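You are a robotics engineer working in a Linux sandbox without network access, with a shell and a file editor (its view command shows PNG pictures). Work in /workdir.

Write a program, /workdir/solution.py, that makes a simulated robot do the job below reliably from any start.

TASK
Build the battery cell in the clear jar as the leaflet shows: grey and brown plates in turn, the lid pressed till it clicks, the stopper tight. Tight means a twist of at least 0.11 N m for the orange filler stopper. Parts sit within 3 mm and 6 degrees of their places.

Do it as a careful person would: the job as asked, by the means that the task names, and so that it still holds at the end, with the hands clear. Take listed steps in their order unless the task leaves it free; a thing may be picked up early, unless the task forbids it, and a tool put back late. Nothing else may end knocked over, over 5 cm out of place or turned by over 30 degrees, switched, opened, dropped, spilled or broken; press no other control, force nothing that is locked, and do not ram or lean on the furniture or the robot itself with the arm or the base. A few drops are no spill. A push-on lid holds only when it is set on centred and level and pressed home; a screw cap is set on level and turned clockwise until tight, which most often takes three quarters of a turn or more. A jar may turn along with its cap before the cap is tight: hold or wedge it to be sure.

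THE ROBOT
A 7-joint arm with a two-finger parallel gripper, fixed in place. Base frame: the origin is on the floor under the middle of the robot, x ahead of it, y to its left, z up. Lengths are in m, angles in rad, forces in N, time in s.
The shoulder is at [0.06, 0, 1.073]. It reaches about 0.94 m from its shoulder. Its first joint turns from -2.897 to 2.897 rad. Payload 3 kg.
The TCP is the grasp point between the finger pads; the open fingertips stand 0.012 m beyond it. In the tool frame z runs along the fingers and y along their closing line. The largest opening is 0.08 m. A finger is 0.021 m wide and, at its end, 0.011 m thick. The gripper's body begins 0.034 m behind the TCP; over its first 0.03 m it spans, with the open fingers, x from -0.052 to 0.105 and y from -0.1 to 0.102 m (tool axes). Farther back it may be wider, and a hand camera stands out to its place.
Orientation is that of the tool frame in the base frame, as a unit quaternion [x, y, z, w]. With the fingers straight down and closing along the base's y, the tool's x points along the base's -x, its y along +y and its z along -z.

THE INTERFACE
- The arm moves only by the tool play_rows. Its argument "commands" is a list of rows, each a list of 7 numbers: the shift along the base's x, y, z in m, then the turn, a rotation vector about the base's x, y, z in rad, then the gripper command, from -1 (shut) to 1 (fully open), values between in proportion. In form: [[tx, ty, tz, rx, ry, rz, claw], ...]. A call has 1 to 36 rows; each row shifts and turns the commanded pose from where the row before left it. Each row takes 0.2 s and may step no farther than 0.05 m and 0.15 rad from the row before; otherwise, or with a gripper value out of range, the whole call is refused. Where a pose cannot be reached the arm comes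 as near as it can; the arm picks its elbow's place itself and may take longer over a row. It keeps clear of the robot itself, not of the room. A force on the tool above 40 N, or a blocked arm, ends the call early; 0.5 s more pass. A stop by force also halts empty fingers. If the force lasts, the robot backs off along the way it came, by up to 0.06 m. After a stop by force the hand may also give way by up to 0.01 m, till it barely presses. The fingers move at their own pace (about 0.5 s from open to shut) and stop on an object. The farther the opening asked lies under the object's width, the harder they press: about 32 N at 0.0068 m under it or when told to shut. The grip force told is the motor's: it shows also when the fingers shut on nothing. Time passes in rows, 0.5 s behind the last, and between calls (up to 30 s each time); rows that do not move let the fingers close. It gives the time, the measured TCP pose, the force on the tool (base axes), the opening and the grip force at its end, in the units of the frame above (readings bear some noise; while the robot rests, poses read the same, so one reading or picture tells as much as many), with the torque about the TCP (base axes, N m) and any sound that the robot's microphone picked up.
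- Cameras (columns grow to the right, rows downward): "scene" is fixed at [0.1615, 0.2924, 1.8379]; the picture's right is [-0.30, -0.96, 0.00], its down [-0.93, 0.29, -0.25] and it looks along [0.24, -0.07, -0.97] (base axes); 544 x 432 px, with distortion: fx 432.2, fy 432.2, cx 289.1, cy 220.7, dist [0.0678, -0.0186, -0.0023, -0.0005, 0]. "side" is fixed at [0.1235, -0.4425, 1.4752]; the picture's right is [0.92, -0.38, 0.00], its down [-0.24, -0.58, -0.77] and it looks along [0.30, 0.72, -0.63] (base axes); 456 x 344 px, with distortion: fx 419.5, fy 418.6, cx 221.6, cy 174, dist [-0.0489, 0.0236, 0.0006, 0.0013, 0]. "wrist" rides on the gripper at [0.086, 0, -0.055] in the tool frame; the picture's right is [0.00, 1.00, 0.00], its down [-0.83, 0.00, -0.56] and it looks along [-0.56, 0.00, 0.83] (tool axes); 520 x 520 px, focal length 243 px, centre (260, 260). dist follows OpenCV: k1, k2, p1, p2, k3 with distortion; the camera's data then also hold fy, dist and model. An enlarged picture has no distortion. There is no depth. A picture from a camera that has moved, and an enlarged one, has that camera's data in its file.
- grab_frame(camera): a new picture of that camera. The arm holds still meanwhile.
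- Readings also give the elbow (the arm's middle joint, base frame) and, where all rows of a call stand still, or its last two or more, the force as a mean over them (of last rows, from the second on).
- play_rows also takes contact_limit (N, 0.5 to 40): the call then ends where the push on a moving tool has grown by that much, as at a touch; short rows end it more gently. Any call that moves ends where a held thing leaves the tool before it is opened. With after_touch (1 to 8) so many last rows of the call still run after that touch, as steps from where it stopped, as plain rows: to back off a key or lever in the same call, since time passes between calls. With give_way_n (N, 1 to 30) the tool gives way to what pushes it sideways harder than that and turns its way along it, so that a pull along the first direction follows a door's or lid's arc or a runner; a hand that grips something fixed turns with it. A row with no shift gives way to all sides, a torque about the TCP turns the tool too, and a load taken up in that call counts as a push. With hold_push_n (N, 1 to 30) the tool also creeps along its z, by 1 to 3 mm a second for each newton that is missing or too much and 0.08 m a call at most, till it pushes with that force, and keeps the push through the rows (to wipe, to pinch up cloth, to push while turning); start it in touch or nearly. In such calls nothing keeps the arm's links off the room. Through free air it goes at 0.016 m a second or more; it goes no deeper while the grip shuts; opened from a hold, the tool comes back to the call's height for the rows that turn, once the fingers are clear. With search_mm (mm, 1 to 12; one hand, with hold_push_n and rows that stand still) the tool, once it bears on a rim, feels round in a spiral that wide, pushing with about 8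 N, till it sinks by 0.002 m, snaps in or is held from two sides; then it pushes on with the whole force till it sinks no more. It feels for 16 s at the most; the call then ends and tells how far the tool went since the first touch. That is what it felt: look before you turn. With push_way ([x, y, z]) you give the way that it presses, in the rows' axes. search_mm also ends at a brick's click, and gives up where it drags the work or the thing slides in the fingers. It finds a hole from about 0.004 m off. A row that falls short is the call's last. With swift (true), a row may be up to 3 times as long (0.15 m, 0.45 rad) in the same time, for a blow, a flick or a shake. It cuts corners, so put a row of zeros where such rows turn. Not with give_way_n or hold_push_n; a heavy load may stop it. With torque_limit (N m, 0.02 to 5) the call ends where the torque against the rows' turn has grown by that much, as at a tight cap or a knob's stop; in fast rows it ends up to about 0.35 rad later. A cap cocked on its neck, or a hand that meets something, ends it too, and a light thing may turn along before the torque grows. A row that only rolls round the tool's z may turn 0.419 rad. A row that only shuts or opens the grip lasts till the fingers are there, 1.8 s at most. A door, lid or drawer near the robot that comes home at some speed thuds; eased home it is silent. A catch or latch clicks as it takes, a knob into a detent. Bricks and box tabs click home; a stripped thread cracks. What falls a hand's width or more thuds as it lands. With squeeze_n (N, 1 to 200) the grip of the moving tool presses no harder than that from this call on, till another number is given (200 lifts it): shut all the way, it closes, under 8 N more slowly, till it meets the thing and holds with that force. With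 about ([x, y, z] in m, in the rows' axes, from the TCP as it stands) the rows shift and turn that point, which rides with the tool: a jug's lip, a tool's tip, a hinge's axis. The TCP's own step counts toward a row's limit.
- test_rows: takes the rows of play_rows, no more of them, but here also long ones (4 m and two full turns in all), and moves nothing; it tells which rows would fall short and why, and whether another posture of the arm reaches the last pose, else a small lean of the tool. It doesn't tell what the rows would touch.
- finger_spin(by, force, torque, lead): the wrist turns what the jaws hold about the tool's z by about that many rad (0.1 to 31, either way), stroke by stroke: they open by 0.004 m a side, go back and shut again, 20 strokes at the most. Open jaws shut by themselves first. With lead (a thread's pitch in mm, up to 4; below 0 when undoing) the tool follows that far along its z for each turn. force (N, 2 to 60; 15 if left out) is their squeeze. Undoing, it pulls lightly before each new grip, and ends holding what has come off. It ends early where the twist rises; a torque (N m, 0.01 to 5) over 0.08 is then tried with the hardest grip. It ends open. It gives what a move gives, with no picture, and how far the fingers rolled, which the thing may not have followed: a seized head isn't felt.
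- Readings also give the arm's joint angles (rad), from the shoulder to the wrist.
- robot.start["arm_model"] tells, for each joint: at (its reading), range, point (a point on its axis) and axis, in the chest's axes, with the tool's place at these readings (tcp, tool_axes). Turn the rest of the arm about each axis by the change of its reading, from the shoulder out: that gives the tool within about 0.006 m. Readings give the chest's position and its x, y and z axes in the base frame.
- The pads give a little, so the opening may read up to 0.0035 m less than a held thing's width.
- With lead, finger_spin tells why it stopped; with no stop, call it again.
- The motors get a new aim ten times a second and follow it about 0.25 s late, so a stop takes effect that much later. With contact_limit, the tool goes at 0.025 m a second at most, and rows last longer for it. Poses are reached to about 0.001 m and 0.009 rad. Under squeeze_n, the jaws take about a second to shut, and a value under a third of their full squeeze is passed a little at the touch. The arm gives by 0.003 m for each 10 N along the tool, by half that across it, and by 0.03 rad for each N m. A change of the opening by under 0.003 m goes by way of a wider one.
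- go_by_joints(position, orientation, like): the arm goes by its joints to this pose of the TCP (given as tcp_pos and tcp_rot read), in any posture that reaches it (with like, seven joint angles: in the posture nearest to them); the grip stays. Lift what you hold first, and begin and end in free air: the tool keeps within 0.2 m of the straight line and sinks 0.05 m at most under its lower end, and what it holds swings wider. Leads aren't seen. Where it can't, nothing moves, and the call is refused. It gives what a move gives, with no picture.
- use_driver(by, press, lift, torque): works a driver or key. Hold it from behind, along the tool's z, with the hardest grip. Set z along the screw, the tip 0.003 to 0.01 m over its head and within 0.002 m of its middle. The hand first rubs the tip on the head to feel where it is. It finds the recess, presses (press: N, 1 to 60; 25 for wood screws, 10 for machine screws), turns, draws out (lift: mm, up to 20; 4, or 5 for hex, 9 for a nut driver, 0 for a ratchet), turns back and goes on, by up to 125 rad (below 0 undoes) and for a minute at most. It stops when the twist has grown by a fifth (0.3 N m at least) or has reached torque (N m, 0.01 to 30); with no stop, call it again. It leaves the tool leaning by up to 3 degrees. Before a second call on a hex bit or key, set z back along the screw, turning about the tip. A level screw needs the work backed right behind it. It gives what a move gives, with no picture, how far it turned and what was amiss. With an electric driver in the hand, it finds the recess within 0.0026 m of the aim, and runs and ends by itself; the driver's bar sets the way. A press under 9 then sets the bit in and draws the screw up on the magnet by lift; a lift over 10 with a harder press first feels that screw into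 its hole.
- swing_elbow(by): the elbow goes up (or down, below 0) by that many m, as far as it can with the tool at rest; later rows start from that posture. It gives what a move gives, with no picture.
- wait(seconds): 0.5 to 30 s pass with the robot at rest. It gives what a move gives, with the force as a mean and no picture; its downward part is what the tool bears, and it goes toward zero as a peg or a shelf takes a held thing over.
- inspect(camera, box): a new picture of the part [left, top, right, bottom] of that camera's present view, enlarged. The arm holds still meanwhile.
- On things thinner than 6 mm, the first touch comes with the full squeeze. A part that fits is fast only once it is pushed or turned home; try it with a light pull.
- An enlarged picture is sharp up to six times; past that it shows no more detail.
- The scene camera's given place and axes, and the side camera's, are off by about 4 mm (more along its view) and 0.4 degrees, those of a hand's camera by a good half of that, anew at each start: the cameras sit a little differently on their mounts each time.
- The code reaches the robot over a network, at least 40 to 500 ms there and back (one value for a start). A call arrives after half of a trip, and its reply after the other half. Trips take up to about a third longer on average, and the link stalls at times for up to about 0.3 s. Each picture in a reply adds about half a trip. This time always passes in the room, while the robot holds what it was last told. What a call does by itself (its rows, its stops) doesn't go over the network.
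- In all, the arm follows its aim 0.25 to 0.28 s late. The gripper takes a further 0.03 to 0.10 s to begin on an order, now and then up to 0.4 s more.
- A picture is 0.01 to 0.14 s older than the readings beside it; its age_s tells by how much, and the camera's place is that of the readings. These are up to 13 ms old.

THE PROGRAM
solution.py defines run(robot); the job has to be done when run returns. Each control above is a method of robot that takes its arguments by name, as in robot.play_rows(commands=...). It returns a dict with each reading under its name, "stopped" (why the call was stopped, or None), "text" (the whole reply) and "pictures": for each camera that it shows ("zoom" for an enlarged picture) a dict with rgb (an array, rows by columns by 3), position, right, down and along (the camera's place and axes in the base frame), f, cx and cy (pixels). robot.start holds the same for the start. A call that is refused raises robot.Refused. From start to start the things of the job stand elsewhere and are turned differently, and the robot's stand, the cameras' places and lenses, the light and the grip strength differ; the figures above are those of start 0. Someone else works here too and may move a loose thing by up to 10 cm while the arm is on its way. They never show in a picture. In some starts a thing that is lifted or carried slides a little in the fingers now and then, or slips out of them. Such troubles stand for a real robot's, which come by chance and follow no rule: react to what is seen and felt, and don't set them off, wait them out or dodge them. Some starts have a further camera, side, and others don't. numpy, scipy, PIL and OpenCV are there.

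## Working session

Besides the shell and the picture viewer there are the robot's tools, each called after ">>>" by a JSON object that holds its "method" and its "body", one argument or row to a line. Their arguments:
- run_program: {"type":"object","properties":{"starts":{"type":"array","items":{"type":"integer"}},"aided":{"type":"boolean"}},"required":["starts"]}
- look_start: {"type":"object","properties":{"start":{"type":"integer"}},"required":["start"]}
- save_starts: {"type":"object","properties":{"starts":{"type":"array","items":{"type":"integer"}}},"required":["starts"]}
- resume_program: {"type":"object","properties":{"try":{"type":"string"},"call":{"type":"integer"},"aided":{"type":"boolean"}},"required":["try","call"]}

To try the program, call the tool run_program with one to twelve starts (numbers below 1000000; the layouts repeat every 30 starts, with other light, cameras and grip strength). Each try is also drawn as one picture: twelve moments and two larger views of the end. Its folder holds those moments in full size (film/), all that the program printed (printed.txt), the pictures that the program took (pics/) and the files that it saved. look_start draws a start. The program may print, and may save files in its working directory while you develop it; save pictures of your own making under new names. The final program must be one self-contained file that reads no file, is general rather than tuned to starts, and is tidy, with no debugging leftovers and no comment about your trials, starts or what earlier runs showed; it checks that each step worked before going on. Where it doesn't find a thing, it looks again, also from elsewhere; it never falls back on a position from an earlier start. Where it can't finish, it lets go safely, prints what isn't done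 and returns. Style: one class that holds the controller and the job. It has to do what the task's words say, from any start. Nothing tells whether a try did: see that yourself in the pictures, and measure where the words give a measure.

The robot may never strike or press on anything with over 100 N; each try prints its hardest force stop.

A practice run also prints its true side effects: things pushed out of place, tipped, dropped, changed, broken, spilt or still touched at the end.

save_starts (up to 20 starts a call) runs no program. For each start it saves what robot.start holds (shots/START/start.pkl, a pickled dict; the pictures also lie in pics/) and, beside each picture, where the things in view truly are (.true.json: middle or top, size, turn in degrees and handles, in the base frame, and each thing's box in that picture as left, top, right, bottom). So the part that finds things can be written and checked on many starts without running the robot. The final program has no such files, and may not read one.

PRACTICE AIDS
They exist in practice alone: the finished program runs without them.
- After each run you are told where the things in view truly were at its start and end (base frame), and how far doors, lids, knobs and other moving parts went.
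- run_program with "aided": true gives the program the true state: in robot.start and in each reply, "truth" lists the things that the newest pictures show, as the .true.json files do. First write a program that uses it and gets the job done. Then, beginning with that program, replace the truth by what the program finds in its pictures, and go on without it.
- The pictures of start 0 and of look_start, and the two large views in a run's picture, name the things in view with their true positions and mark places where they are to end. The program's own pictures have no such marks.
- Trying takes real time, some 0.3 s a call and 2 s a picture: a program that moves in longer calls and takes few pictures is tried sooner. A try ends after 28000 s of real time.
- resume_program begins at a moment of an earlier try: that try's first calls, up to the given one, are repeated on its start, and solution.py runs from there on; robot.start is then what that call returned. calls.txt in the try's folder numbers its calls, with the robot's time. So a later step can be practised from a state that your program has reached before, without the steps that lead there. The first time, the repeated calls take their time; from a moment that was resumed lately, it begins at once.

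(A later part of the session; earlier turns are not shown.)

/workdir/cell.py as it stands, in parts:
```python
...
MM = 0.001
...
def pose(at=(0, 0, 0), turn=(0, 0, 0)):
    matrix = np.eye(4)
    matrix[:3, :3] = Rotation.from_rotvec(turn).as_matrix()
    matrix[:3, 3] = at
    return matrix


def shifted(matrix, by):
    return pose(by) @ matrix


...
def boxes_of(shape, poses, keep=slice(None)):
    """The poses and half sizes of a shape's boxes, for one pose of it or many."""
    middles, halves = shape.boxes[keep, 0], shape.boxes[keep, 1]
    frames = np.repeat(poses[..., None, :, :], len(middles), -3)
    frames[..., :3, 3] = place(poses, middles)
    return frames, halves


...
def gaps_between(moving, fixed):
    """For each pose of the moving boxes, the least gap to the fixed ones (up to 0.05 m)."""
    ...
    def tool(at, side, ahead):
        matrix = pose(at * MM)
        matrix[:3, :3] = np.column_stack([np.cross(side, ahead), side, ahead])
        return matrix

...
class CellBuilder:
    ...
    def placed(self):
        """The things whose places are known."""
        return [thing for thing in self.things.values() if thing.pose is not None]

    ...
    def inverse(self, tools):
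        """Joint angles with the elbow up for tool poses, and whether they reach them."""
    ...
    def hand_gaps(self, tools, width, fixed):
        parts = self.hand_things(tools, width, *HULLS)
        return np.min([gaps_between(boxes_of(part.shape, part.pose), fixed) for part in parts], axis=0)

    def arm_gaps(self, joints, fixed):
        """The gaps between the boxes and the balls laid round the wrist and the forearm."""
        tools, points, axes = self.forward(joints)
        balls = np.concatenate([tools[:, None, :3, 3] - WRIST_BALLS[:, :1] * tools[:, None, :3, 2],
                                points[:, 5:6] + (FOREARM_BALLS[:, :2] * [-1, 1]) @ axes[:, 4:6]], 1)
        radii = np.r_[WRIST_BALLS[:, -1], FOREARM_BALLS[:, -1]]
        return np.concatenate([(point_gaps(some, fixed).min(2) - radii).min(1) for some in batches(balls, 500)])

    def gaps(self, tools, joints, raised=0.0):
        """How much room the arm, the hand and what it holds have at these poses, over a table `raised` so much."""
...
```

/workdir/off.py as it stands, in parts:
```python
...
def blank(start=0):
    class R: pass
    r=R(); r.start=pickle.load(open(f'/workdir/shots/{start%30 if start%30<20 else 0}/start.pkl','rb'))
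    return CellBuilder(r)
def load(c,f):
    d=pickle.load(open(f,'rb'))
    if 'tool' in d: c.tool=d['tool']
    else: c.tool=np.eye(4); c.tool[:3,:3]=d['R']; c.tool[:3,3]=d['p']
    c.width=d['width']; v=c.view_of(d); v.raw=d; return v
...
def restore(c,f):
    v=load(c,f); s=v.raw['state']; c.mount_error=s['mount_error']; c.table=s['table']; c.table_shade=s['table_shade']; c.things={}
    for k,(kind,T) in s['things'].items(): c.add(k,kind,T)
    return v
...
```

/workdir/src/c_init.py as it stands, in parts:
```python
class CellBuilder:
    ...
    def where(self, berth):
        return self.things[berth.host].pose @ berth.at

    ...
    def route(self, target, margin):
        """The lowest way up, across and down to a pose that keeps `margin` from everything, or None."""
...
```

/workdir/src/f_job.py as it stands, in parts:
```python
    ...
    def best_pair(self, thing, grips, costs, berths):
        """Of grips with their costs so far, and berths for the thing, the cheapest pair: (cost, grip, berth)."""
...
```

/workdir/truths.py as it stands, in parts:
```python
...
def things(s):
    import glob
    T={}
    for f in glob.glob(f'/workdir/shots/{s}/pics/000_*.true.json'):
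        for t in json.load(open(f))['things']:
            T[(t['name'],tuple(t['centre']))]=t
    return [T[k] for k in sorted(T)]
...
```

View /workdir/runs/056_start262/film.png

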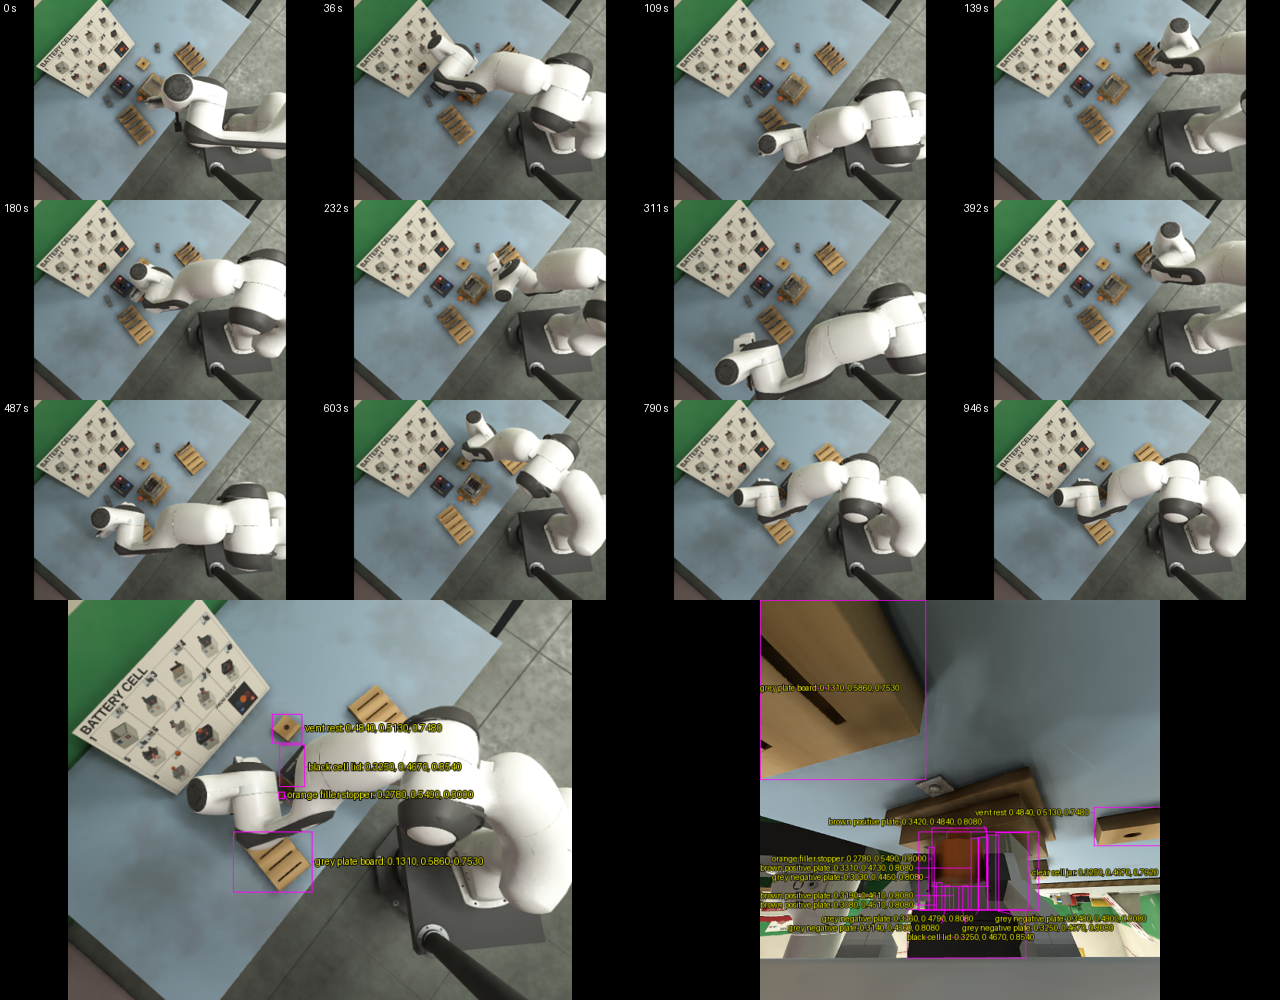

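```bash
cd /workdir; grep -n "hemmed" runs/056_start262/log.txt | cut -c1-100 | tr '\n' ';'; echo; for d in runs/05[1-5]_start*; do n=${d##*start}; [ $((n%30)) = 22 ] && { echo $d; grep "hemmed\|plan stopper" $d/log.txt | cut -c1-100 | tr '\n' ';'; echo; }; done; sed -n 181,240p src/c_init.py; sed -n 1,165p src/f_job.py
```

```text
83:[17|87] hemmed 8.0105 inf;94:[22|126] hemmed 8.0105 inf;105:[27|153] hemmed 8.0105 inf;116:[32|182] hemmed 8.0105 inf;244:[73|421] hemmed 8.0105 inf;255:[78|454] hemmed 8.0105 inf;266:[83|482] hemmed 8.0105 inf;277:[88|508] hemmed 8.0105 inf;288:[93|536] hemmed 8.0105 inf;299:[98|565] hemmed 8.0105 7.2018;310:[103|591] hemmed 8.0105 8.2534;368:[120|682] hemmed 8.0105 8.1637;384:[125|719] hemmed 8.0105 8.0105;
runs/051_start112
[19|111] hemmed 8.3138 inf;[24|152] hemmed 8.1383 inf;[29|181] hemmed 8.2494 inf;[34|212] hemmed 8.0744 inf;[39|242] hemmed 8.1332 inf;[46|278] hemmed 8.0931 inf;[51|309] hemmed 8.1531 inf;[56|338] hemmed 8.0841 inf;[61|368] hemmed 8.1254 inf;[66|398] hemmed 8.059 7.3058;[71|425] hemmed 8.0706 7.6685;[76|453] hemmed 8.1501 7.6685;[86|498] plan stopper 9.44 (0.0286, array([-0.4, -0.2, -0.9]), 'lid');[89|523] plan stopper 1.48 (0.0274, array([-0.4, -0.1, -0.9]), 'lid');
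runs/051_start142
[17|94] hemmed 8.2871 inf;[22|135] hemmed 8.2315 inf;[27|166] hemmed 8.3586 inf;[32|197] hemmed 8.1575 inf;[37|226] hemmed 8.251 inf;[42|254] hemmed 8.1531 inf;[49|290] hemmed 8.1473 inf;[54|320] hemmed 8.1154 inf;[59|349] hemmed 8.1565 inf;[72|416] hemmed 8.0667 7.4479;[77|443] hemmed 8.035 7.6901;[82|471] hemmed 8.0884 7.6901;[90|515] plan stopper 9.97 (0.0286, array([-0.3, -0.3, -0.9]), 'lid');[93|542] plan stopper 1.65 (0.0274, array([-0.3, -0.3, -0.9]), 'lid');
runs/051_start172
[17|102] hemmed 7.99 inf;[22|146] hemmed 7.8036 inf;[27|178] hemmed 7.8974 inf;[32|210] hemmed 7.9485 inf;[37|244] hemmed 8.0495 inf;[42|275] hemmed 7.9383 inf;[47|307] hemmed 7.9866 inf;[52|338] hemmed 8.0099 inf;[57|370] hemmed 8.0077 inf;[62|403] hemmed 7.9174 7.485;[67|432] hemmed 7.9805 8.0772;[72|461] hemmed 7.9305 8.0772;[80|510] plan stopper 9.61 (0.0286, array([ 0.1,  0.4, -0.9]), 'lid');[83|540] plan stopper 1.68 (0.0272, array([ 0.1,  0.4, -0.9]), 'lid');
runs/051_start202
[17|95] hemmed 7.8411 inf;[22|134] hemmed 7.7082 inf;[27|163] hemmed 7.7918 inf;[32|192] hemmed 7.7707 inf;[37|220] hemmed 7.8801 inf;[42|248] hemmed 7.8215 inf;[47|277] hemmed 7.795 inf;[52|305] hemmed 7.7539 inf;[57|334] hemmed 7.8503 inf;[62|363] hemmed 7.7591 7.5829;[68|388] hemmed 7.8241 8.0109;[73|414] hemmed 7.8183 8.0109;[82|459] plan stopper 9.89 (0.0286, array([ 0.1,  0.4, -0.9]), 'lid');[85|485] plan stopper 1.49 (0.028, array([ 0.1,  0.4, -0.9]), 'lid');
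    def route(self, target, margin):
        """The lowest way up, across and down to a pose that keeps `margin` from everything, or None."""
        ends = np.array([self.tool, target])
        end_joints, reachable = self.inverse(ends)
        if not reachable[1]:
            return None
        end_joints[0] = self.joints
        least = np.minimum(self.gaps(ends, end_joints) - 2 * MM, margin)
        inwards = unit((self.shoulder - ends[:, :3, 3]) * [1, 1, 0])
        for rise in (None, 0, 0.02, 0.04, 0.07, 0.1, 0.15, 0.2, 0.3):
            tops, top_joints = ends.copy(), end_joints.copy()
            for k in (0, 1) if rise is not None else ():
                lift = Z * (ends[:, 2, 3].max() + rise - ends[k, 2, 3])
                tries = np.array([shifted(ends[k], lift + inwards[k] * pull) for pull in (0, 0.02, 0.05, 0.1, 0.15)])
                joints, reachable = self.inverse(tries)
                if reachable.any() and lift[2] > MM:
                    tops[k], top_joints[k] = tries[reachable.argmax()], joints[reachable.argmax()]
            sweep = np.linspace(*top_joints, 200)
            across = self.forward(sweep)[0]
            across[:, :3, 3] += np.linspace(*(tops - across[[0, -1]])[:, :3, 3], 200)
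            steps = difference(across[:-1], across[1:])
            effort = np.cumsum(np.maximum(np.linalg.norm(steps[:, :3], axis=1) / 0.036, np.linalg.norm(steps[:, 3:], axis=1) / 0.11))
            up, down = self.line(ends[0], tops[0], 0.012), self.line(tops[1], target, 0.012)
            local = rise is None and np.linalg.norm(difference(*ends)[:3]) < 0.06
            if (self.gaps(across[::4], sweep[::4], 0 if local else CRUISE).min() >= (min(least) if local else margin)
                    and self.gaps(np.array(up), np.linspace(end_joints[0], top_joints[0], len(up))).min() >= least[0]
                    and self.gaps(np.array(down), np.linspace(top_joints[1], end_joints[1], len(down))).min() >= least[1]):
                rows = list(across[1:][np.flatnonzero(np.diff(effort.astype(int)))]) + [tops[1]]
                return self.line(ends[0], tops[0], 0.036) + rows + self.line(tops[1], target, 0.03)
        return None

    def travel(self, target, within=3 * MM):
        """Goes to a pose by a way that is clear. If the arm's own choice of posture leaves it short twice, by its joints."""
        for _ in range(2):
            if abs(self.joints[2]) > 0.5 and abs(self.inverse(self.tool[None])[0][0, 2]) < 0.25:
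                self.note(self.robot.swing_elbow(by=0.2))
            poses = self.route(target, 0.025) or self.route(target, 0.01)
            if poses is None:
                raise RuntimeError("there is no clear way")
            stopped = self.follow(poses)
            if stopped:
                raise RuntimeError(f"the hand met something ({stopped})")
            if self.off(target) < 0.01:
                break
        else:
            self.note(self.robot.go_by_joints(position=target[:3, 3].tolist(), like=self.inverse(target[None])[0][0].tolist(),
                                              orientation=Rotation.from_matrix(target[:3, :3]).as_quat().tolist()))
        if self.off(target) > within:
            self.move(target, within=within)

    # ------------------------------------------------------------------ planning grasps

    def strain(self, tools, thing, opening, width):
        """How awkward it is to come to these tool poses and to leave them, with the fingers open and with them
        shut to `width`; infinite where it can't be done."""
        others = self.obstacles([thing])
        cost = np.full(len(tools), np.inf)
        which = np.flatnonzero(self.hand_gaps(tools, opening, self.table_box()) > 0.3 * MM)
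        room = np.full(len(tools), 0.05)
        for back, gape in ((0, opening), (0, width), (0.02, opening), (0.045, opening), (HOVER, opening)):
            room[which] = np.minimum(room[which], self.hand_gaps(tools[which] @ pose(-Z * back), gape, others))
            which = which[room[which] > 1.5 * MM]
        if len(which):
            stations = np.concatenate([tools[which], tools[which] @ pose(-Z * HOVER), shifted(tools[which], Z * HOVER)])
            joints, reachable = self.inverse(stations)
            reachable &= self.arm_gaps(joints, tuple(np.concatenate(pair) for pair in zip(others, self.table_box()))) > 0.005
            joints = joints.reshape(3, -1, 7)
            reachable = reachable.reshape(3, -1).all(0) & (np.ptp(joints, axis=0).max(1) < 1)
            tilt = np.arccos(np.clip(-tools[which, 2, 2], -1, 1))
            cost[which] = np.where(reachable, (tilt / (25 * DEG)) ** 2 + (tilt / (50 * DEG)) ** 4 + ((joints[0, :, 6] + 0.4) / 2.5) ** 2
                                   + 3 * np.maximum(1 - room[which] / 0.015, 0) ** 2, np.inf)
        return cost

    def grip_costs(self, thing, grips, places, taking):
        """The strain of taking the thing, or of letting go of it, by each grip in each of these poses."""
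        costs = np.zeros((len(grips), len(places)))
        gapes = np.array([(g.opening if taking else g.release, g.width) for g in grips])
        for gape in np.unique(gapes, axis=0):
            which = np.flatnonzero((gapes == gape).all(1))
            tools = np.array([at @ (grips[k].take if taking else grips[k].tool) for k in which for at in places])
            costs[which] = self.strain(tools, thing, *gape).reshape(len(which), -1)
        return costs

    def best_pair(self, thing, grips, costs, berths):
        """Of grips with their costs so far, and berths for the thing, the cheapest pair: (cost, grip, berth)."""
        best = (np.inf, None, None)
        order = np.argsort(costs)[:np.isfinite(costs).sum() if berths else 0]
        extra = np.array([berth.cost for berth in berths])
        for some in np.array_split(order, len(order) * len(berths) // 200 + 1):
            if len(some) and costs[some[0]] + extra.min() + 0.2 < best[0]:
                total = self.grip_costs(thing, [grips[k] for k in some], [self.where(berth) for berth in berths], False)
                total += costs[some, None] + extra
                row, column = np.unravel_index(total.argmin(), total.shape)
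                best = min(best, (total[row, column], grips[some[row]], berths[column]), key=lambda entry: entry[0])
        return best

    def takes(self, thing):
        """The grips for a thing as it lies, and what each of them costs. After mishaps, chance varies the choice."""
        grips, costs = [], []
        for more in (GRIPS[thing.kind], SPARE_GRIPS[thing.kind]):
            if min(costs, default=np.inf) > AWKWARD:
                grips += more
                costs += list(self.grip_costs(thing, more, [thing.pose], True)[:, 0] + [g.cost for g in more])
        return grips, costs + self.random.uniform(0, 1.5 * min(thing.losses, 4), len(costs))

    def hemmed_in(self, stopper):
        """Whether the stopper is easier to take now than when the finished cell stands beside it."""
        if not 0 < self.from_jar(stopper) < 0.2:
            return False
        parts = [thing for thing in self.things.values() if thing.kind in GRIPS and thing is not stopper]
        poses, seats = [part.pose for part in parts], dict(STEPS)
        for part in parts:
            part.pose = self.where(seats[part.kind][0])
        later = self.takes(stopper)[1].min()
        for part, at in zip(parts, poses):
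            part.pose = at
        self.log("hemmed", later, later > AWKWARD and self.takes(stopper)[1].min())
        return later > AWKWARD and self.takes(stopper)[1].min() < later - 1

    def free_spots(self, thing, count=3, apart=0.14, within=np.inf):
        """A few points on the table with much room round them; best where it was bare from the start."""
        points, from_edge, bare = self.chart
        room = np.minimum(point_gaps(points, self.obstacles([thing])).min(1), from_edge - 0.01) - thing.shape.radius
        awkward = np.abs(np.linalg.norm((points - self.shoulder)[:, :2], axis=1) - 0.53)
        merit = (np.minimum(room, 0.08) + 0.3 * np.minimum(bare - thing.shape.radius, 0.02) - 1.5 * awkward ** 2
                 - 0.1 * np.linalg.norm(points - self.things["base"].pose[:3, 3], axis=1))
        useful = room > 0.01 if within == np.inf else np.linalg.norm(points - self.middle(thing), axis=1) < within
        spots = []
        for point in points[useful][np.argsort(-merit[useful])]:
            if len(spots) < count and all(np.linalg.norm(point - spot) > apart for spot in spots):
                spots.append(point)
        return spots

    def stands(self, thing, seats):
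        """Berths in which a part can be set down to be taken anew, each with the cost of going on from there."""
        stands = self.free_slots(thing)
        for spot, rest, yaw in product(self.free_spots(thing), STANDS[thing.kind], np.arange(0, 360, 30) * DEG):
            at = pose(turn=Z * yaw) @ pose(turn=rest)
            at[:3, 3] = spot - [*(at[:2, :3] @ thing.shape.middle), lowest(thing.shape, at) - 1.5 * MM]
            stands.append(SimpleNamespace(host="base", at=np.linalg.inv(self.things["base"].pose) @ at, depth=0, slide=0))
        seat_costs = self.grip_costs(thing, GRIPS[thing.kind], [self.where(seat) for seat in seats[::len(seats) // 8 + 1]], False).min(1)
        order = np.argsort(seat_costs + [g.cost for g in GRIPS[thing.kind]])[:80]
        grips = [GRIPS[thing.kind][k] for k in order]
        if stands:
            costs = self.grip_costs(thing, grips, [self.where(stand) for stand in stands], True)
            for stand, cost in zip(stands, (costs.T + seat_costs[order] + [g.cost for g in grips]).min(1)):
                stand.cost = DETOUR + min(cost, self.random.uniform(40, 50))
        return stands

    def plan(self, thing, grips, costs, seats, aside):
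        """The best grip and the berth to go to with it: a seat, unless a detour is easier or the thing is to go `aside`."""
        best = self.best_pair(thing, grips, costs, [] if aside else seats)
        if best[0] > costs.min() + DETOUR + 3:
            best = min(best, self.best_pair(thing, grips, costs, self.stands(thing, seats)), key=lambda entry: entry[0])
        self.log("plan", thing.name, round(best[0], 2), best[1] and (round(best[1].width, 4), best[1].tool[:3, 2], best[2].host))
        return best[1:]

    def choose(self, parts, seats, aside):
        """The part to take next and its grip: one that lies about goes first, unless it has proved hard to take.
        One that is in the jar has to go first, as it may be in the way."""
        def turn(thing):
            if thing.rack:
                return 3 + np.linalg.norm(self.middle(thing) - self.shoulder)
            return thing.losses if self.from_jar(thing) > 0.07 else -1

        for thing in sorted(parts, key=turn):
            grips, costs = self.takes(thing)
            if np.isfinite(costs.min()):
                return thing, self.plan(thing, grips, costs, seats, aside)[0] or grips[costs.argmin()]
            if self.from_jar(thing) < 0.045:
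                break
        for other in self.placed():  # a thing that fell may have pushed the loose parts beside it
            if other.kind in GRIPS and not (other is thing or other.rack or other.done):
                if gaps_between(boxes_of(thing.shape, thing.pose[None]), boxes_of(other.shape, other.pose))[0] < 0.01:
                    self.study(other)
        if self.from_jar(thing) > 0.07 and not thing.rack and thing.losses > 2:
            self.drag(thing)
        self.lose(thing, "can't be taken as it lies")

    # ------------------------------------------------------------------ handling parts

    def hold(self, thing, at, hang, askew):
        """Notes that the fingers are shut on a thing, which sits so in the tool's frame."""
        self.opening, thing.rack, thing.done = 0.0, None, False
        self.held = SimpleNamespace(thing=thing, at=at, width=self.width, askew=askew, tries=0, squeezes=list(LOOSE_SQUEEZES) * hang)

    def pick(self, thing, chosen):
        """Takes hold of a thing, looking at it twice on the way, and lifts it clear."""
        self.opening = chosen.opening
        self.travel(thing.pose @ chosen.take @ pose(-Z * HOVER))
        view = self.confirm(thing, spread(4, 0.5, 1, 4), 8 * MM)
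        if view:
            self.move(thing.pose @ chosen.take @ pose(-Z * 0.028), 0.005, contact_limit=8)
        if not view or not self.confirm(thing, spread(1, 0.5, 1, 1), 3 * MM, [view]):
            self.lose(thing, "is not where it was")
        target = thing.pose @ chosen.take
        self.follow([target @ pose(-Z * back) for back in np.linspace(0.026, 0, 8)], contact_limit=5)
        if 1.3 * MM < self.off(target) < 3.5 * MM:
            self.follow([target], contact_limit=5)
        if self.off(target) < 3.5 * MM:
            if chosen.feel.any():
                self.follow(self.line(self.tool, shifted(target, thing.pose[:3, :3] @ chosen.feel), 0.5 * MM), contact_limit=3)
            self.set_opening(0)
        self.log("grip", thing.name, self.width, difference(target, self.tool) / spread(1, 1, 1, 1))
        if not max(chosen.width - 4 * MM, MM) < self.width < chosen.width + (2.5 + 12 * abs(chosen.twist)) * MM:
            self.back_off(chosen.opening)
            self.lose(thing, "is not between the fingers")
        askew = chosen.twist != 0 and self.width > chosen.width + MM
        self.hold(thing, pose(turn=Z * (0 if askew else chosen.twist)) @ np.linalg.inv(self.tool) @ thing.pose, chosen.hang, askew)
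        self.held.at[1, 3] -= place(self.held.at, chosen.centre[None])[0, 1]
        heights = np.array([shifted(self.tool, Z * rise) for rise in np.arange(0.035, 0.16, 0.01)])
        clear = gaps_between(boxes_of(thing.shape, heights @ self.held.at), self.obstacles([thing])) > 0.02
        self.move(heights[clear.argmax()], 0.012)
```

```bash
cd /workdir; ls runs/056_start262 | head -20; cat devrun.py | head -70; cat off.py | head -60; sed -n 121,143p src/c_init.py; tail -5 runs/056_start262/calls.txt | cut -c1-200; grep -n "" runs/056_start262/calls.txt | sed -n '366,378p' | cut -c1-160
```

```text
calls.txt
film
film.png
log.txt
pics
printed.txt
solution.py
v1.pkl
v10.pkl
v100.pkl
v101.pkl
v102.pkl
v103.pkl
v104.pkl
v105.pkl
v106.pkl
v107.pkl
v108.pkl
v109.pkl
v11.pkl
"""dev wrapper: logs to file, saves views, compares with truth when aided"""
import sys,pickle,contextlib,traceback,time,importlib.util
import numpy as np
np.set_printoptions(precision=1,suppress=True,linewidth=200,legacy='1.25')
def make(cell):
    class Dev(cell.CellBuilder):
        n=0
        def log(s,*w): print(f'[{s.n}|{getattr(s,"now",0):.0f}]',*[round(float(x),4) if isinstance(x,(float,np.floating)) else x for x in w],flush=True)
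        def note(s,r):
            s.now=r['time']
            if r.get('stopped') and 'as much as was asked' not in r['stopped']: s.log('STOPPED',r['stopped'][:150])
            if r.get('heard'): s.log('HEARD',r['heard'])
            return super().note(r)
        def view_of(s,pic):
            v=super().view_of(pic); s.n+=1
            d=dict(pic); d.update(tool=s.tool,width=s.width,state=dict(mount_error=s.mount_error,table=s.table,table_shade=s.table_shade,things={k:(t.kind,t.pose) for k,t in s.things.items()},held=s.held and s.held.thing.name))
            pickle.dump(d,open(f'v{s.n}.pkl','wb')); return v
    return Dev
def main(robot,job=None,patch=None):
    with open('log.txt','w') as f, contextlib.redirect_stdout(f):
        t=time.time()
        try:
            spec=importlib.util.spec_from_file_location('cell','/workdir/cell.py'); cell=importlib.util.module_from_spec(spec); spec.loader.exec_module(cell)
            D=make(cell)
            if patch: D=patch(D,cell)
            c=D(robot); job(c,cell) if job else c.run()
        except Exception: traceback.print_exc(file=f)
        import resource; print('real',round(time.time()-t),'cpu',round(time.process_time()),'MB',resource.getrusage(0).ru_maxrss//1000)
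"""offline helpers"""
import sys,pickle,glob,os,re
sys.path.insert(0,'/workdir')
import numpy as np, cv2
os.system('cd /workdir; cat src/[a-z]_*.py > cell.py')
from cell import *
np.set_printoptions(precision=2,suppress=True,linewidth=170)
def blank(start=0):
    class R: pass
    r=R(); r.start=pickle.load(open(f'/workdir/shots/{start%30 if start%30<20 else 0}/start.pkl','rb'))
    return CellBuilder(r)
def load(c,f):
    d=pickle.load(open(f,'rb'))
    if 'tool' in d: c.tool=d['tool']
    else: c.tool=np.eye(4); c.tool[:3,:3]=d['R']; c.tool[:3,3]=d['p']
    c.width=d['width']; v=c.view_of(d); v.raw=d; return v
def add(c,name,kind,T):
    t=SimpleNamespace(name=name,kind=kind,shape=SHAPES[kind],pose=T); c.things[name]=t; return t
KIND={'grey negative plate':'grey plate','brown positive plate':'brown plate','long post strap':'long strap','short post strap':'short strap','black cell lid':'lid','orange filler stopper':'stopper','grey plate board':'grey rack','brown plate board':'brown rack','vent rest':'rest','clear cell jar':'jar','leaflet':'leaflet'}
def truth_pose(t):
    k=KIND[t['name']]; R=pose(turn=Z*t['yaw']*DEG+(Z*np.pi if k=='grey plate' else 0))
    if t.get('tilt',0)>80 and k=='stopper': R=R@pose(turn=Y*np.pi/2)
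    if k=='leaflet': return shifted(R,[*t['centre'][:2],.74])
    return shifted(R@pose(-SHAPES[k].middle),t['centre'])
def from_truth(c,T):
    c.things={}
    for i,t in enumerate(T):
        k=KIND[t['name']]
        if k not in SHAPES: continue
        th=add(c,k+(str(i) if 'plate' in k else ''),k,truth_pose(t))
        if k=='jar': add(c,'base','base',shifted(th.pose,-12*MM*Z))
def draw(c,v,things,scale=1):
    im=cv2.resize(np.clip(v.rgb,0,255).astype(np.uint8)[...,::-1].copy(),None,fx=scale,fy=scale,interpolation=cv2.INTER_CUBIC)
    for t in things:
        cl=c.edge_clues(t,v,1.2*MM)
        if not cl: continue
        uv,_=c.project(v,cl.points); ok=(cl.strengths*np.exp(-.5*(cl.offsets/2/cl.blur[:,None])**2)).max(1)
        for p,o in zip(uv,ok): cv2.circle(im,tuple(np.round(((p+.5)*scale-.5)*16).astype(int)),18,(0,255,0) if o>.4 else (255,0,255),-1,cv2.LINE_AA,4)
    return im
def grid(ims,cols,out='/tmp/a.png',size=None):
    if size: ims=[cv2.resize(i,(size,size*i.shape[0]//i.shape[1]),interpolation=cv2.INTER_AREA) for i in ims]
    h=max(i.shape[0] for i in ims);w=max(i.shape[1] for i in ims); S=np.zeros((h*((len(ims)+cols-1)//cols),w*cols,3),np.uint8)
    for k,i in enumerate(ims): S[k//cols*h:k//cols*h+i.shape[0],k%cols*w:k%cols*w+i.shape[1]]=i
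    cv2.imwrite(out,S)
def err(T,U,mid=np.zeros(3)):
    d=difference(T@pose(mid),U@pose(mid)); return np.r_[d[:3]/MM,d[3:]/DEG]
def restore(c,f):
    v=load(c,f); s=v.raw['state']; c.mount_error=s['mount_error']; c.table=s['table']; c.table_shade=s['table_shade']; c.things={}
    for k,(kind,T) in s['things'].items(): c.add(k,kind,T)
    return v
COL=np.uint8([(200,160,120),(60,150,220),(130,130,130),(10,10,10),(30,40,100),(210,240,240),(0,0,255),(255,0,0),(0,140,255)])
def labels(c,v):
    ch=c.chances(v.rgb); im=COL[ch.argmax(-1)].copy(); im[ch.max(-1)<.5]=(255,0,255); return im
def tint(c,rgb):
    l=np.log(rgb+4)-c.table_shade; return np.stack([l[...,0]-l[...,1],l[...,2]-l[...,1],l.mean(-1)],-1)
def show(run,ns,name=None,cols=3,size=520,after=1,fit=None):
    """views ns with overlay of thing (state taken from the next view's file if it isn't held)"""
    c=blank(int(re.findall(r'start(\d+)',run)[0])); ims=[]
    for n in ns:
        v=restore(c,f'runs/{run}/v{n}.pkl'); held=v.raw['state']['held']
    def arm_gaps(self, joints, fixed):
        """The gaps between the boxes and the balls laid round the wrist and the forearm."""
        tools, points, axes = self.forward(joints)
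        balls = np.concatenate([tools[:, None, :3, 3] - WRIST_BALLS[:, :1] * tools[:, None, :3, 2],
                                points[:, 5:6] + (FOREARM_BALLS[:, :2] * [-1, 1]) @ axes[:, 4:6]], 1)
        radii = np.r_[WRIST_BALLS[:, -1], FOREARM_BALLS[:, -1]]
        return np.concatenate([(point_gaps(some, fixed).min(2) - radii).min(1) for some in batches(balls, 500)])

    def gaps(self, tools, joints, raised=0.0):
        """How much room the arm, the hand and what it holds have at these poses, over a table `raised` so much."""
        carried = [self.held.thing] if self.held else []
        fixed = tuple(np.concatenate(pair) for pair in zip(self.obstacles(carried), self.table_box(raised)))
        room = np.minimum(self.hand_gaps(tools, max(self.width, self.opening), fixed), self.arm_gaps(joints, fixed))
        for thing in carried:
            room = np.minimum(room, gaps_between(boxes_of(thing.shape, tools @ self.held.at), fixed))
        return room

    def line(self, start, end, step, turn=0.12):
        """Poses along the straight way from `start` (left out) to `end`."""
        way = difference(start, end)
        count = int(max(np.linalg.norm(way[:3]) / step, np.linalg.norm(way[3:]) / turn)) + 1
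        return list(nudged(start, np.outer(np.arange(1, count + 1) / count, way)))

401 919.8 s inspect
402 926.2 s inspect
403 932.7 s inspect
404 939.1 s inspect
405 945.6 s inspect
366:366 746.9 s play_rows
367:367 746.9 s inspect
368:368 749.8 s play_rows
369:369 749.8 s inspect
370:370 752.3 s play_rows
371:371 753.3 s play_rows
372:372 754.2 s play_rows
373:373 755.9 s play_rows
374:374 756.0 s inspect
375:375 757.0 s inspect
376:376 757.9 s inspect
377:377 764.3 s inspect
378:378 770.8 s inspect
```

```bash
cd /workdir; cat > /tmp/t.py <<'EOF'
from off import *
c=blank(262); v=restore(c,'runs/056_start262/v132.pkl')
st=c.things['stopper']
c.joints=c.inverse(c.tool[None])[0][0]; c.opening=0
c.held=SimpleNamespace(thing=st,at=np.linalg.inv(c.tool)@st.pose,width=c.width)
print(c.tool,c.joints,c.width)
for t in c.placed():
    if t is st: continue
    b=boxes_of(t.shape,t.pose)
    g=(c.hand_gaps(c.tool[None],c.width,b)[0],c.arm_gaps(c.joints[None],b)[0],gaps_between(boxes_of(st.shape,st.pose[None]),b)[0])
    if min(g)<.04: print(t.name,np.array(g)/MM)
up=np.array([shifted(c.tool,Z*h) for h in np.arange(0,.15,.012)])
print('up',c.gaps(up,c.inverse(up)[0])/MM)
up=np.array([c.tool@pose(-Z*h) for h in np.arange(0,.15,.012)])
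print('back',c.gaps(up,c.inverse(up)[0])/MM)
up=np.array([shifted(c.tool,Z*h) for h in np.arange(-.048,.01,.012)])
print('came',c.gaps(up,c.inverse(up)[0])/MM)
EOF
python3 - < /tmp/t.py
```

```text
[[-0.24  0.96  0.11  0.28]
 [ 0.86  0.27 -0.43  0.56]
 [-0.44 -0.   -0.9   0.81]
 [ 0.    0.    0.    1.  ]] [ 1.28  0.71 -0.02  1.68 -0.25  1.16 -3.57] 0.0275
base [ 27.18 127.04  24.2 ]
jar [ 28.05 127.75  33.22]
brown plate 1 [ 36.96 136.35  37.49]
brown plate 2 [ 44.64 140.24  37.4 ]
grey plate 3 [ 40.09 129.53  37.38]
grey plate 4 [ 31.83 124.56  37.45]
grey plate 5 [ 29.95 122.48  38.97]
lid [ 11.56 100.12  30.24]
long strap [ 21.94 110.51  47.92]
up [11.56 14.32 22.09 25.18 25.21 25.23 27.84 30.32 33.47 41.38 50.   50.   50.  ]
back [11.56 19.06 27.56 37.32 43.79 48.81 50.   50.   50.   50.   50.   50.   50.  ]
came [-2.39  6.2  10.03 10.1  11.56]
```

```bash
cd /workdir; cat >> /tmp/t.py <<'EOF'
print(c.joint_range)
c.held.askew=False; c.held.tries=0
holding = SimpleNamespace(tool=np.linalg.inv(c.held.at), width=c.held.width, release=c.held.width + RELEASE)
seats=STEPS[-1][1]
cost,_,berth=c.best_pair(st,[holding],np.zeros(1),seats); print(cost)
target=shifted(c.where(berth),Z*(berth.depth+.025))@np.linalg.inv(c.held.at)
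print(target,c.inverse(target[None]))
for m in(.025,.01): r=c.route(target,m); print(m,r and len(r))
d=pickle.load(open('runs/056_start262/v132.pkl','rb')); print(d.keys())
for h in (0,.02,.05,.1,.15,.2,.3): print(h,c.inverse(shifted(c.tool,Z*h)[None]))
EOF
python3 - < /tmp/t.py | tail -32; sed -n 20,58p src/c_init.py
```

```text
 [ 0.86  0.27 -0.43  0.56]
 [-0.44 -0.   -0.9   0.81]
 [ 0.    0.    0.    1.  ]] [ 1.28  0.71 -0.02  1.68 -0.25  1.16 -3.57] 0.0275
base [ 27.18 127.04  24.2 ]
jar [ 28.05 127.75  33.22]
brown plate 1 [ 36.96 136.35  37.49]
brown plate 2 [ 44.64 140.24  37.4 ]
grey plate 3 [ 40.09 129.53  37.38]
grey plate 4 [ 31.83 124.56  37.45]
grey plate 5 [ 29.95 122.48  38.97]
lid [ 11.56 100.12  30.24]
long strap [ 21.94 110.51  47.92]
up [11.56 14.32 22.09 25.18 25.21 25.23 27.84 30.32 33.47 41.38 50.   50.   50.  ]
back [11.56 19.06 27.56 37.32 43.79 48.81 50.   50.   50.   50.   50.   50.   50.  ]
came [-2.39  6.2  10.03 10.1  11.56]
[[-2.78 -1.65 -2.78  0.7  -2.78 -0.5  -3.57]
 [ 2.78  1.65  2.78  2.96  2.78  3.04  2.  ]]
1.6883554960008433
[[ 0.63 -0.71 -0.31  0.33]
 [-0.63 -0.71  0.31  0.46]
 [-0.44 -0.   -0.9   0.94]
 [ 0.    0.    0.    1.  ]] (array([[ 0.88,  0.15,  0.07,  2.29,  0.68,  0.75, -1.92]]), array([ True]))
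0.025 None
0.01 None
dict_keys(['position', 'right', 'down', 'along', 'f', 'cx', 'cy', 'age_s', 'rgb', 'tool', 'width', 'state'])
0 (array([[ 1.28,  0.71, -0.02,  1.68, -0.25,  1.16, -3.57]]), array([ True]))
0.02 (array([[ 1.27,  0.68,  0.  ,  1.68, -0.26,  1.19, -3.57]]), array([False]))
0.05 (array([[ 1.25,  0.63,  0.03,  1.68, -0.27,  1.24, -3.57]]), array([False]))
0.1 (array([[ 1.21,  0.55,  0.07,  1.67, -0.28,  1.33, -3.57]]), array([False]))
0.15 (array([[ 1.18,  0.49,  0.12,  1.63, -0.29,  1.43, -3.57]]), array([False]))
0.2 (array([[ 1.14,  0.44,  0.17,  1.57, -0.3 ,  1.54, -3.57]]), array([False]))
0.3 (array([[ 1.07,  0.41,  0.28,  1.38, -0.32,  1.77, -3.57]]), array([False]))
        self.mount = np.linalg.inv(self.tool) @ self.wrist.given
        arm = robot.start["arm_model"]
        chest = pose(robot.start["chest position"])
        chest[:3, :3] = np.transpose(robot.start["chest axes"])
        self.joint_points = place(chest, np.array(arm["point"]))
        self.joint_axes = unit(np.array(arm["axis"]) @ chest[:3, :3].T)
        self.joint_zero = np.array(arm["at"])
        self.joint_range = np.transpose(arm["range"]) + [[0.08], [-0.08]]
        self.joint_range[0, 3] = 0.7
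        self.tool_zero = self.tool
        self.shoulder = self.joint_points[0]
        self.work = self.bearing(self.tool[:3, 3])

    def placed(self):
        """The things whose places are known."""
        return [thing for thing in self.things.values() if thing.pose is not None]

    def add(self, name, kind, at=None):
        self.things[name] = SimpleNamespace(name=name, kind=kind, shape=SHAPES[kind], pose=at, last=None, losses=0, rack=None, done=False)
        return self.things[name]

    def middle(self, thing):
        return place(thing.pose, thing.shape.middle[None])[0]

    def from_jar(self, thing):
        """How far a thing is from the jar's axis; 0 while its place isn't known."""
        return 0 if thing.pose is None else np.linalg.norm((self.middle(thing) - self.middle(self.things["jar"]))[:2])

    def where(self, berth):
        return self.things[berth.host].pose @ berth.at

    def lose(self, thing, why):
        """Gives up a thing's pose, so that it will be searched for, and ends the step."""
        thing.last, thing.pose = self.middle(thing), None
        thing.losses += 1
        raise RuntimeError(f"the {thing.name} {why}")

    # ------------------------------------------------------------------ the arm
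```

```bash
cd /workdir; grep -c "no clear way" runs/0[345]*_start*/log.txt runs/0[345]*_start*/printed.txt 2>/dev/null | grep -v ":0"; sed -n 166,262p src/f_job.py; grep -n "def nudged" -A12 src/a_geo.py; grep -n "self.route\|self.travel" src/*.py | cut -c1-150
```

```text
runs/048_start5/log.txt:2
runs/049_start5/log.txt:2
runs/056_start262/log.txt:34
    def drag(self, thing):
        """Draws a thing that no grip reaches towards where there is more room, pressing on it with the fingers shut."""
        centre, half = thing.shape.boxes[0]
        eye = centre + thing.pose[2, :3]
        rays = centre + half * np.vstack([0 * X, block(*[(-0.7, 0.7)] * 3)]) - eye
        tops = place(thing.pose, eye + rays / cast(thing.shape, eye, rays)[0][:, None])
        tips = [25 * X, -25 * X] + [lean * Y for lean in (0, 25, -25, 45, -45)]
        tools = np.array([pose(top, Z * yaw * DEG) @ pose(turn=tip * DEG) @ DOWN @ pose(-Z * 0.012)
                          for top, yaw, tip in product(tops, range(0, 360, 15), tips)])
        tools[:, 2, 3] += 12 * MM * np.linalg.norm(tools[:, :2, 2], axis=1)
        off_centre = 3 * (np.arange(len(tools)) >= len(tools) / len(tops))
        best = np.argsort(self.strain(tools, thing, 0, 0) + off_centre)[:25]
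        for spot in self.free_spots(thing, 90, 0.025, 0.16):
            shifts = np.linspace(0, spot - tops[0], 19) * [1, 1, 0]
            room = gaps_between(boxes_of(thing.shape, np.array([shifted(thing.pose, by) for by in shifts])), self.obstacles([thing]))
            if room.min() < min(room[0], 3 * MM) - 2 * MM or np.linalg.norm(shifts[-1]) < 0.025:
                continue
            costs = np.max([self.strain(shifted(tools[best], by), thing, 0, 0) for by in shifts[::6]], axis=0) + off_centre[best]
            if np.isfinite(costs.min()):
                tool = tools[best[costs.argmin()]]
                self.log("drag", thing.name, tool[:3, 3] * 1000, shifts[-1] * 1000, tool[:3, 2])
                self.set_opening(0)
                self.travel(tool @ pose(-Z * HOVER))
                self.move(shifted(tool, Z * 0.005), 0.005, contact_limit=8)
                self.follow(self.line(self.tool, shifted(self.tool, -Z * 0.045), 0.8 * MM), contact_limit=3)
                self.follow([shifted(self.tool, by - Z * 2.5 * MM) for by in shifts], contact_limit=20)
                self.log("dragged", self.tool[:3, 3] * 1000, self.force)
                thing.pose = shifted(thing.pose, shifts[-1])
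                return self.move(shifted(self.tool, Z * HOVER), 0.015)

    def swung_poses(self, thing, view):
        """The likeliest few poses, by colour, into which the held thing may have slid or swung."""
        maps = [self.evidence(view, [other for other in self.placed() if other is not thing])]
        seats = self.held.at[None]
        for scale in (1, 0.3, 0.1):
            steps = self.random.normal(size=(3000, 6)) * [5 * MM, 0, 7 * MM, 0, 0.9, 0] * scale
            tries = nudged(np.eye(4), steps, 0.008 * Z) @ self.random.choice(seats, len(steps))
            scores = self.colour_score(thing.shape, self.tool @ tries, maps, by_pixels=True)[0]
            seats = tries[fittest(place(tries, thing.shape.middle[None])[:, 0], scores, 4 * MM, 30 if scale > 0.1 else 4)]
        return self.tool @ seats

    def measure_held(self, host=None, wide=False):
        """Finds how the held thing sits between the fingers, and follows the thing that it is to go into.
        That it has slid is believed only if the picture bears this out well."""
        thing = self.held.thing
        view = self.look(thing, 0.1 if wide else 0.02)
        closing = self.tool[:3, 1]
        sideways = unit(np.cross(closing, -Z))
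        axes = np.column_stack([sideways, closing, np.cross(sideways, closing)])
        before, found = self.tool @ self.held.at, []
        starts = [(before, False, 2.5 * MM), (before, True, 12 * MM)]
        starts += [(start, True, 5 * MM) for start in self.swung_poses(thing, view)] if wide else []
        for thing.pose, slid, reach in starts:
            doubt = spread(0.3, 0.4, 0.5, 0.5) + slid * np.array([1.5 * MM, 0.3 * MM, 6 * MM, 0.5 * DEG, 3 * DEG, DEG])
            support = self.fit(thing, [view], doubt, reach, axes)
            found.append((support - slid * max(0.05, (0.8 - support) / 2), thing.pose))
        merit, thing.pose = max(found, key=lambda entry: entry[0])
        share = self.judge(thing, [view])
        self.log("held", thing.name, [round(f[0], 2) for f in found], round(share, 2), (difference(before, thing.pose).reshape(2, 3) @ axes).ravel() / spread(1, 1, 1, 1))
        if merit < 0.25 or (not wide and (merit < 0.4 or share < 0.6)):
            thing.pose = before
            if not wide:
                return self.measure_held(host, True)
        self.held.at = np.linalg.inv(self.tool) @ thing.pose
        if host in self.things and host != "base":
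            self.refit(self.things[host], view)

    def go_over_free_spot(self):
        """Takes the held part to just over a free spot of the table, with the hand upright."""
        thing = self.held.thing
        tools = np.array([pose(spot, Z * yaw) @ DOWN for spot in self.free_spots(thing) for yaw in np.arange(0, 360, 30) * DEG])
        if len(tools) == 0:
            raise RuntimeError("there is no free spot on the table")
        tools[:, 2, 3] += max(place(self.held.at, thing.shape.corners)[:, 2].max(), 0.012) + 0.006
        target = tools[self.strain(tools, thing, self.held.width + RELEASE, self.held.width).argmin()]
        self.travel(shifted(target, Z * 0.02))
        self.follow(self.line(self.tool, target, 2 * MM), contact_limit=3)

    def lay_down(self):
        """Lets go of the held part on the table, as it is."""
        thing = self.held.thing
        self.go_over_free_spot()
        self.follow(self.line(self.tool, shifted(self.tool, -Z * 0.008), MM), contact_limit=3)
        self.back_off(self.held.width + APPROACH)
        self.lose(thing, "had to be laid down")

    def let_hang(self):
        """Lifts the held part off a free spot with the grip eased, so that it swings upright."""
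        thing = self.held.thing
        self.go_over_free_spot()
        self.squeeze(self.held.squeezes.pop(0))
        self.move(shifted(self.tool, Z * (self.table + 0.115 - self.tool[2, 3])), 0.005)
        self.squeeze(200)
        swing = np.arctan2(self.held.at[0, 2], -self.held.at[2, 2])
        thing.pose = self.tool @ nudged(np.eye(4), np.r_[0, 0, 0, Y * swing], 0.008 * Z) @ self.held.at
        self.held.at = np.linalg.inv(self.tool) @ thing.pose
        self.measure_held(wide=True)
53:def nudged(matrix, step, pivot=(0, 0, 0)):
54-    """The pose after a step (shift, turn) in base axes; it turns about its own point `pivot`."""
55-    moved = np.broadcast_to(matrix, step.shape[:-1] + (4, 4)).copy()
56-    moved[..., :3, :3] = Rotation.from_rotvec(step[..., 3:]).as_matrix() @ matrix[..., :3, :3]
57-    moved[..., :3, 3] += step[..., :3] + (matrix[..., :3, :3] - moved[..., :3, :3]) @ np.asarray(pivot, float)
58-    return moved
59-
60-
61-def spread(shift, height, tilt, turn):
62-    """How far off a pose may be: sideways and in height (mm), in tilt and in turn (degrees)."""
63-    return np.array([shift * MM, shift * MM, height * MM, tilt * DEG, tilt * DEG, turn * DEG])
64-
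65-
src/c_init.py:217:            poses = self.route(target, 0.025) or self.route(target, 0.01)
src/e_find.py:32:                if self.route(tool, 0.025):
src/e_find.py:33:                    return self.travel(tool, 0.01)
src/e_find.py:60:            self.travel(pose(above, Z * bearing) @ DOWN, 0.01)
src/f_job.py:141:        self.travel(thing.pose @ chosen.take @ pose(-Z * HOVER))
src/f_job.py:188:                self.travel(tool @ pose(-Z * HOVER))
src/f_job.py:241:        self.travel(shifted(target, Z * 0.02))
src/f_job.py:276:        self.travel(tool_at(depth + 0.025))
src/f_job.py:403:        self.travel(tools[costs.argmin()] @ pose(-Z * 0.035), 0.6 * MM)
src/f_job.py:469:            self.travel(pose(self.shoulder + [0.42 * np.cos(self.work), 0.42 * np.sin(self.work), 0.07], Z * self.work) @ DOWN, 0.01)
```

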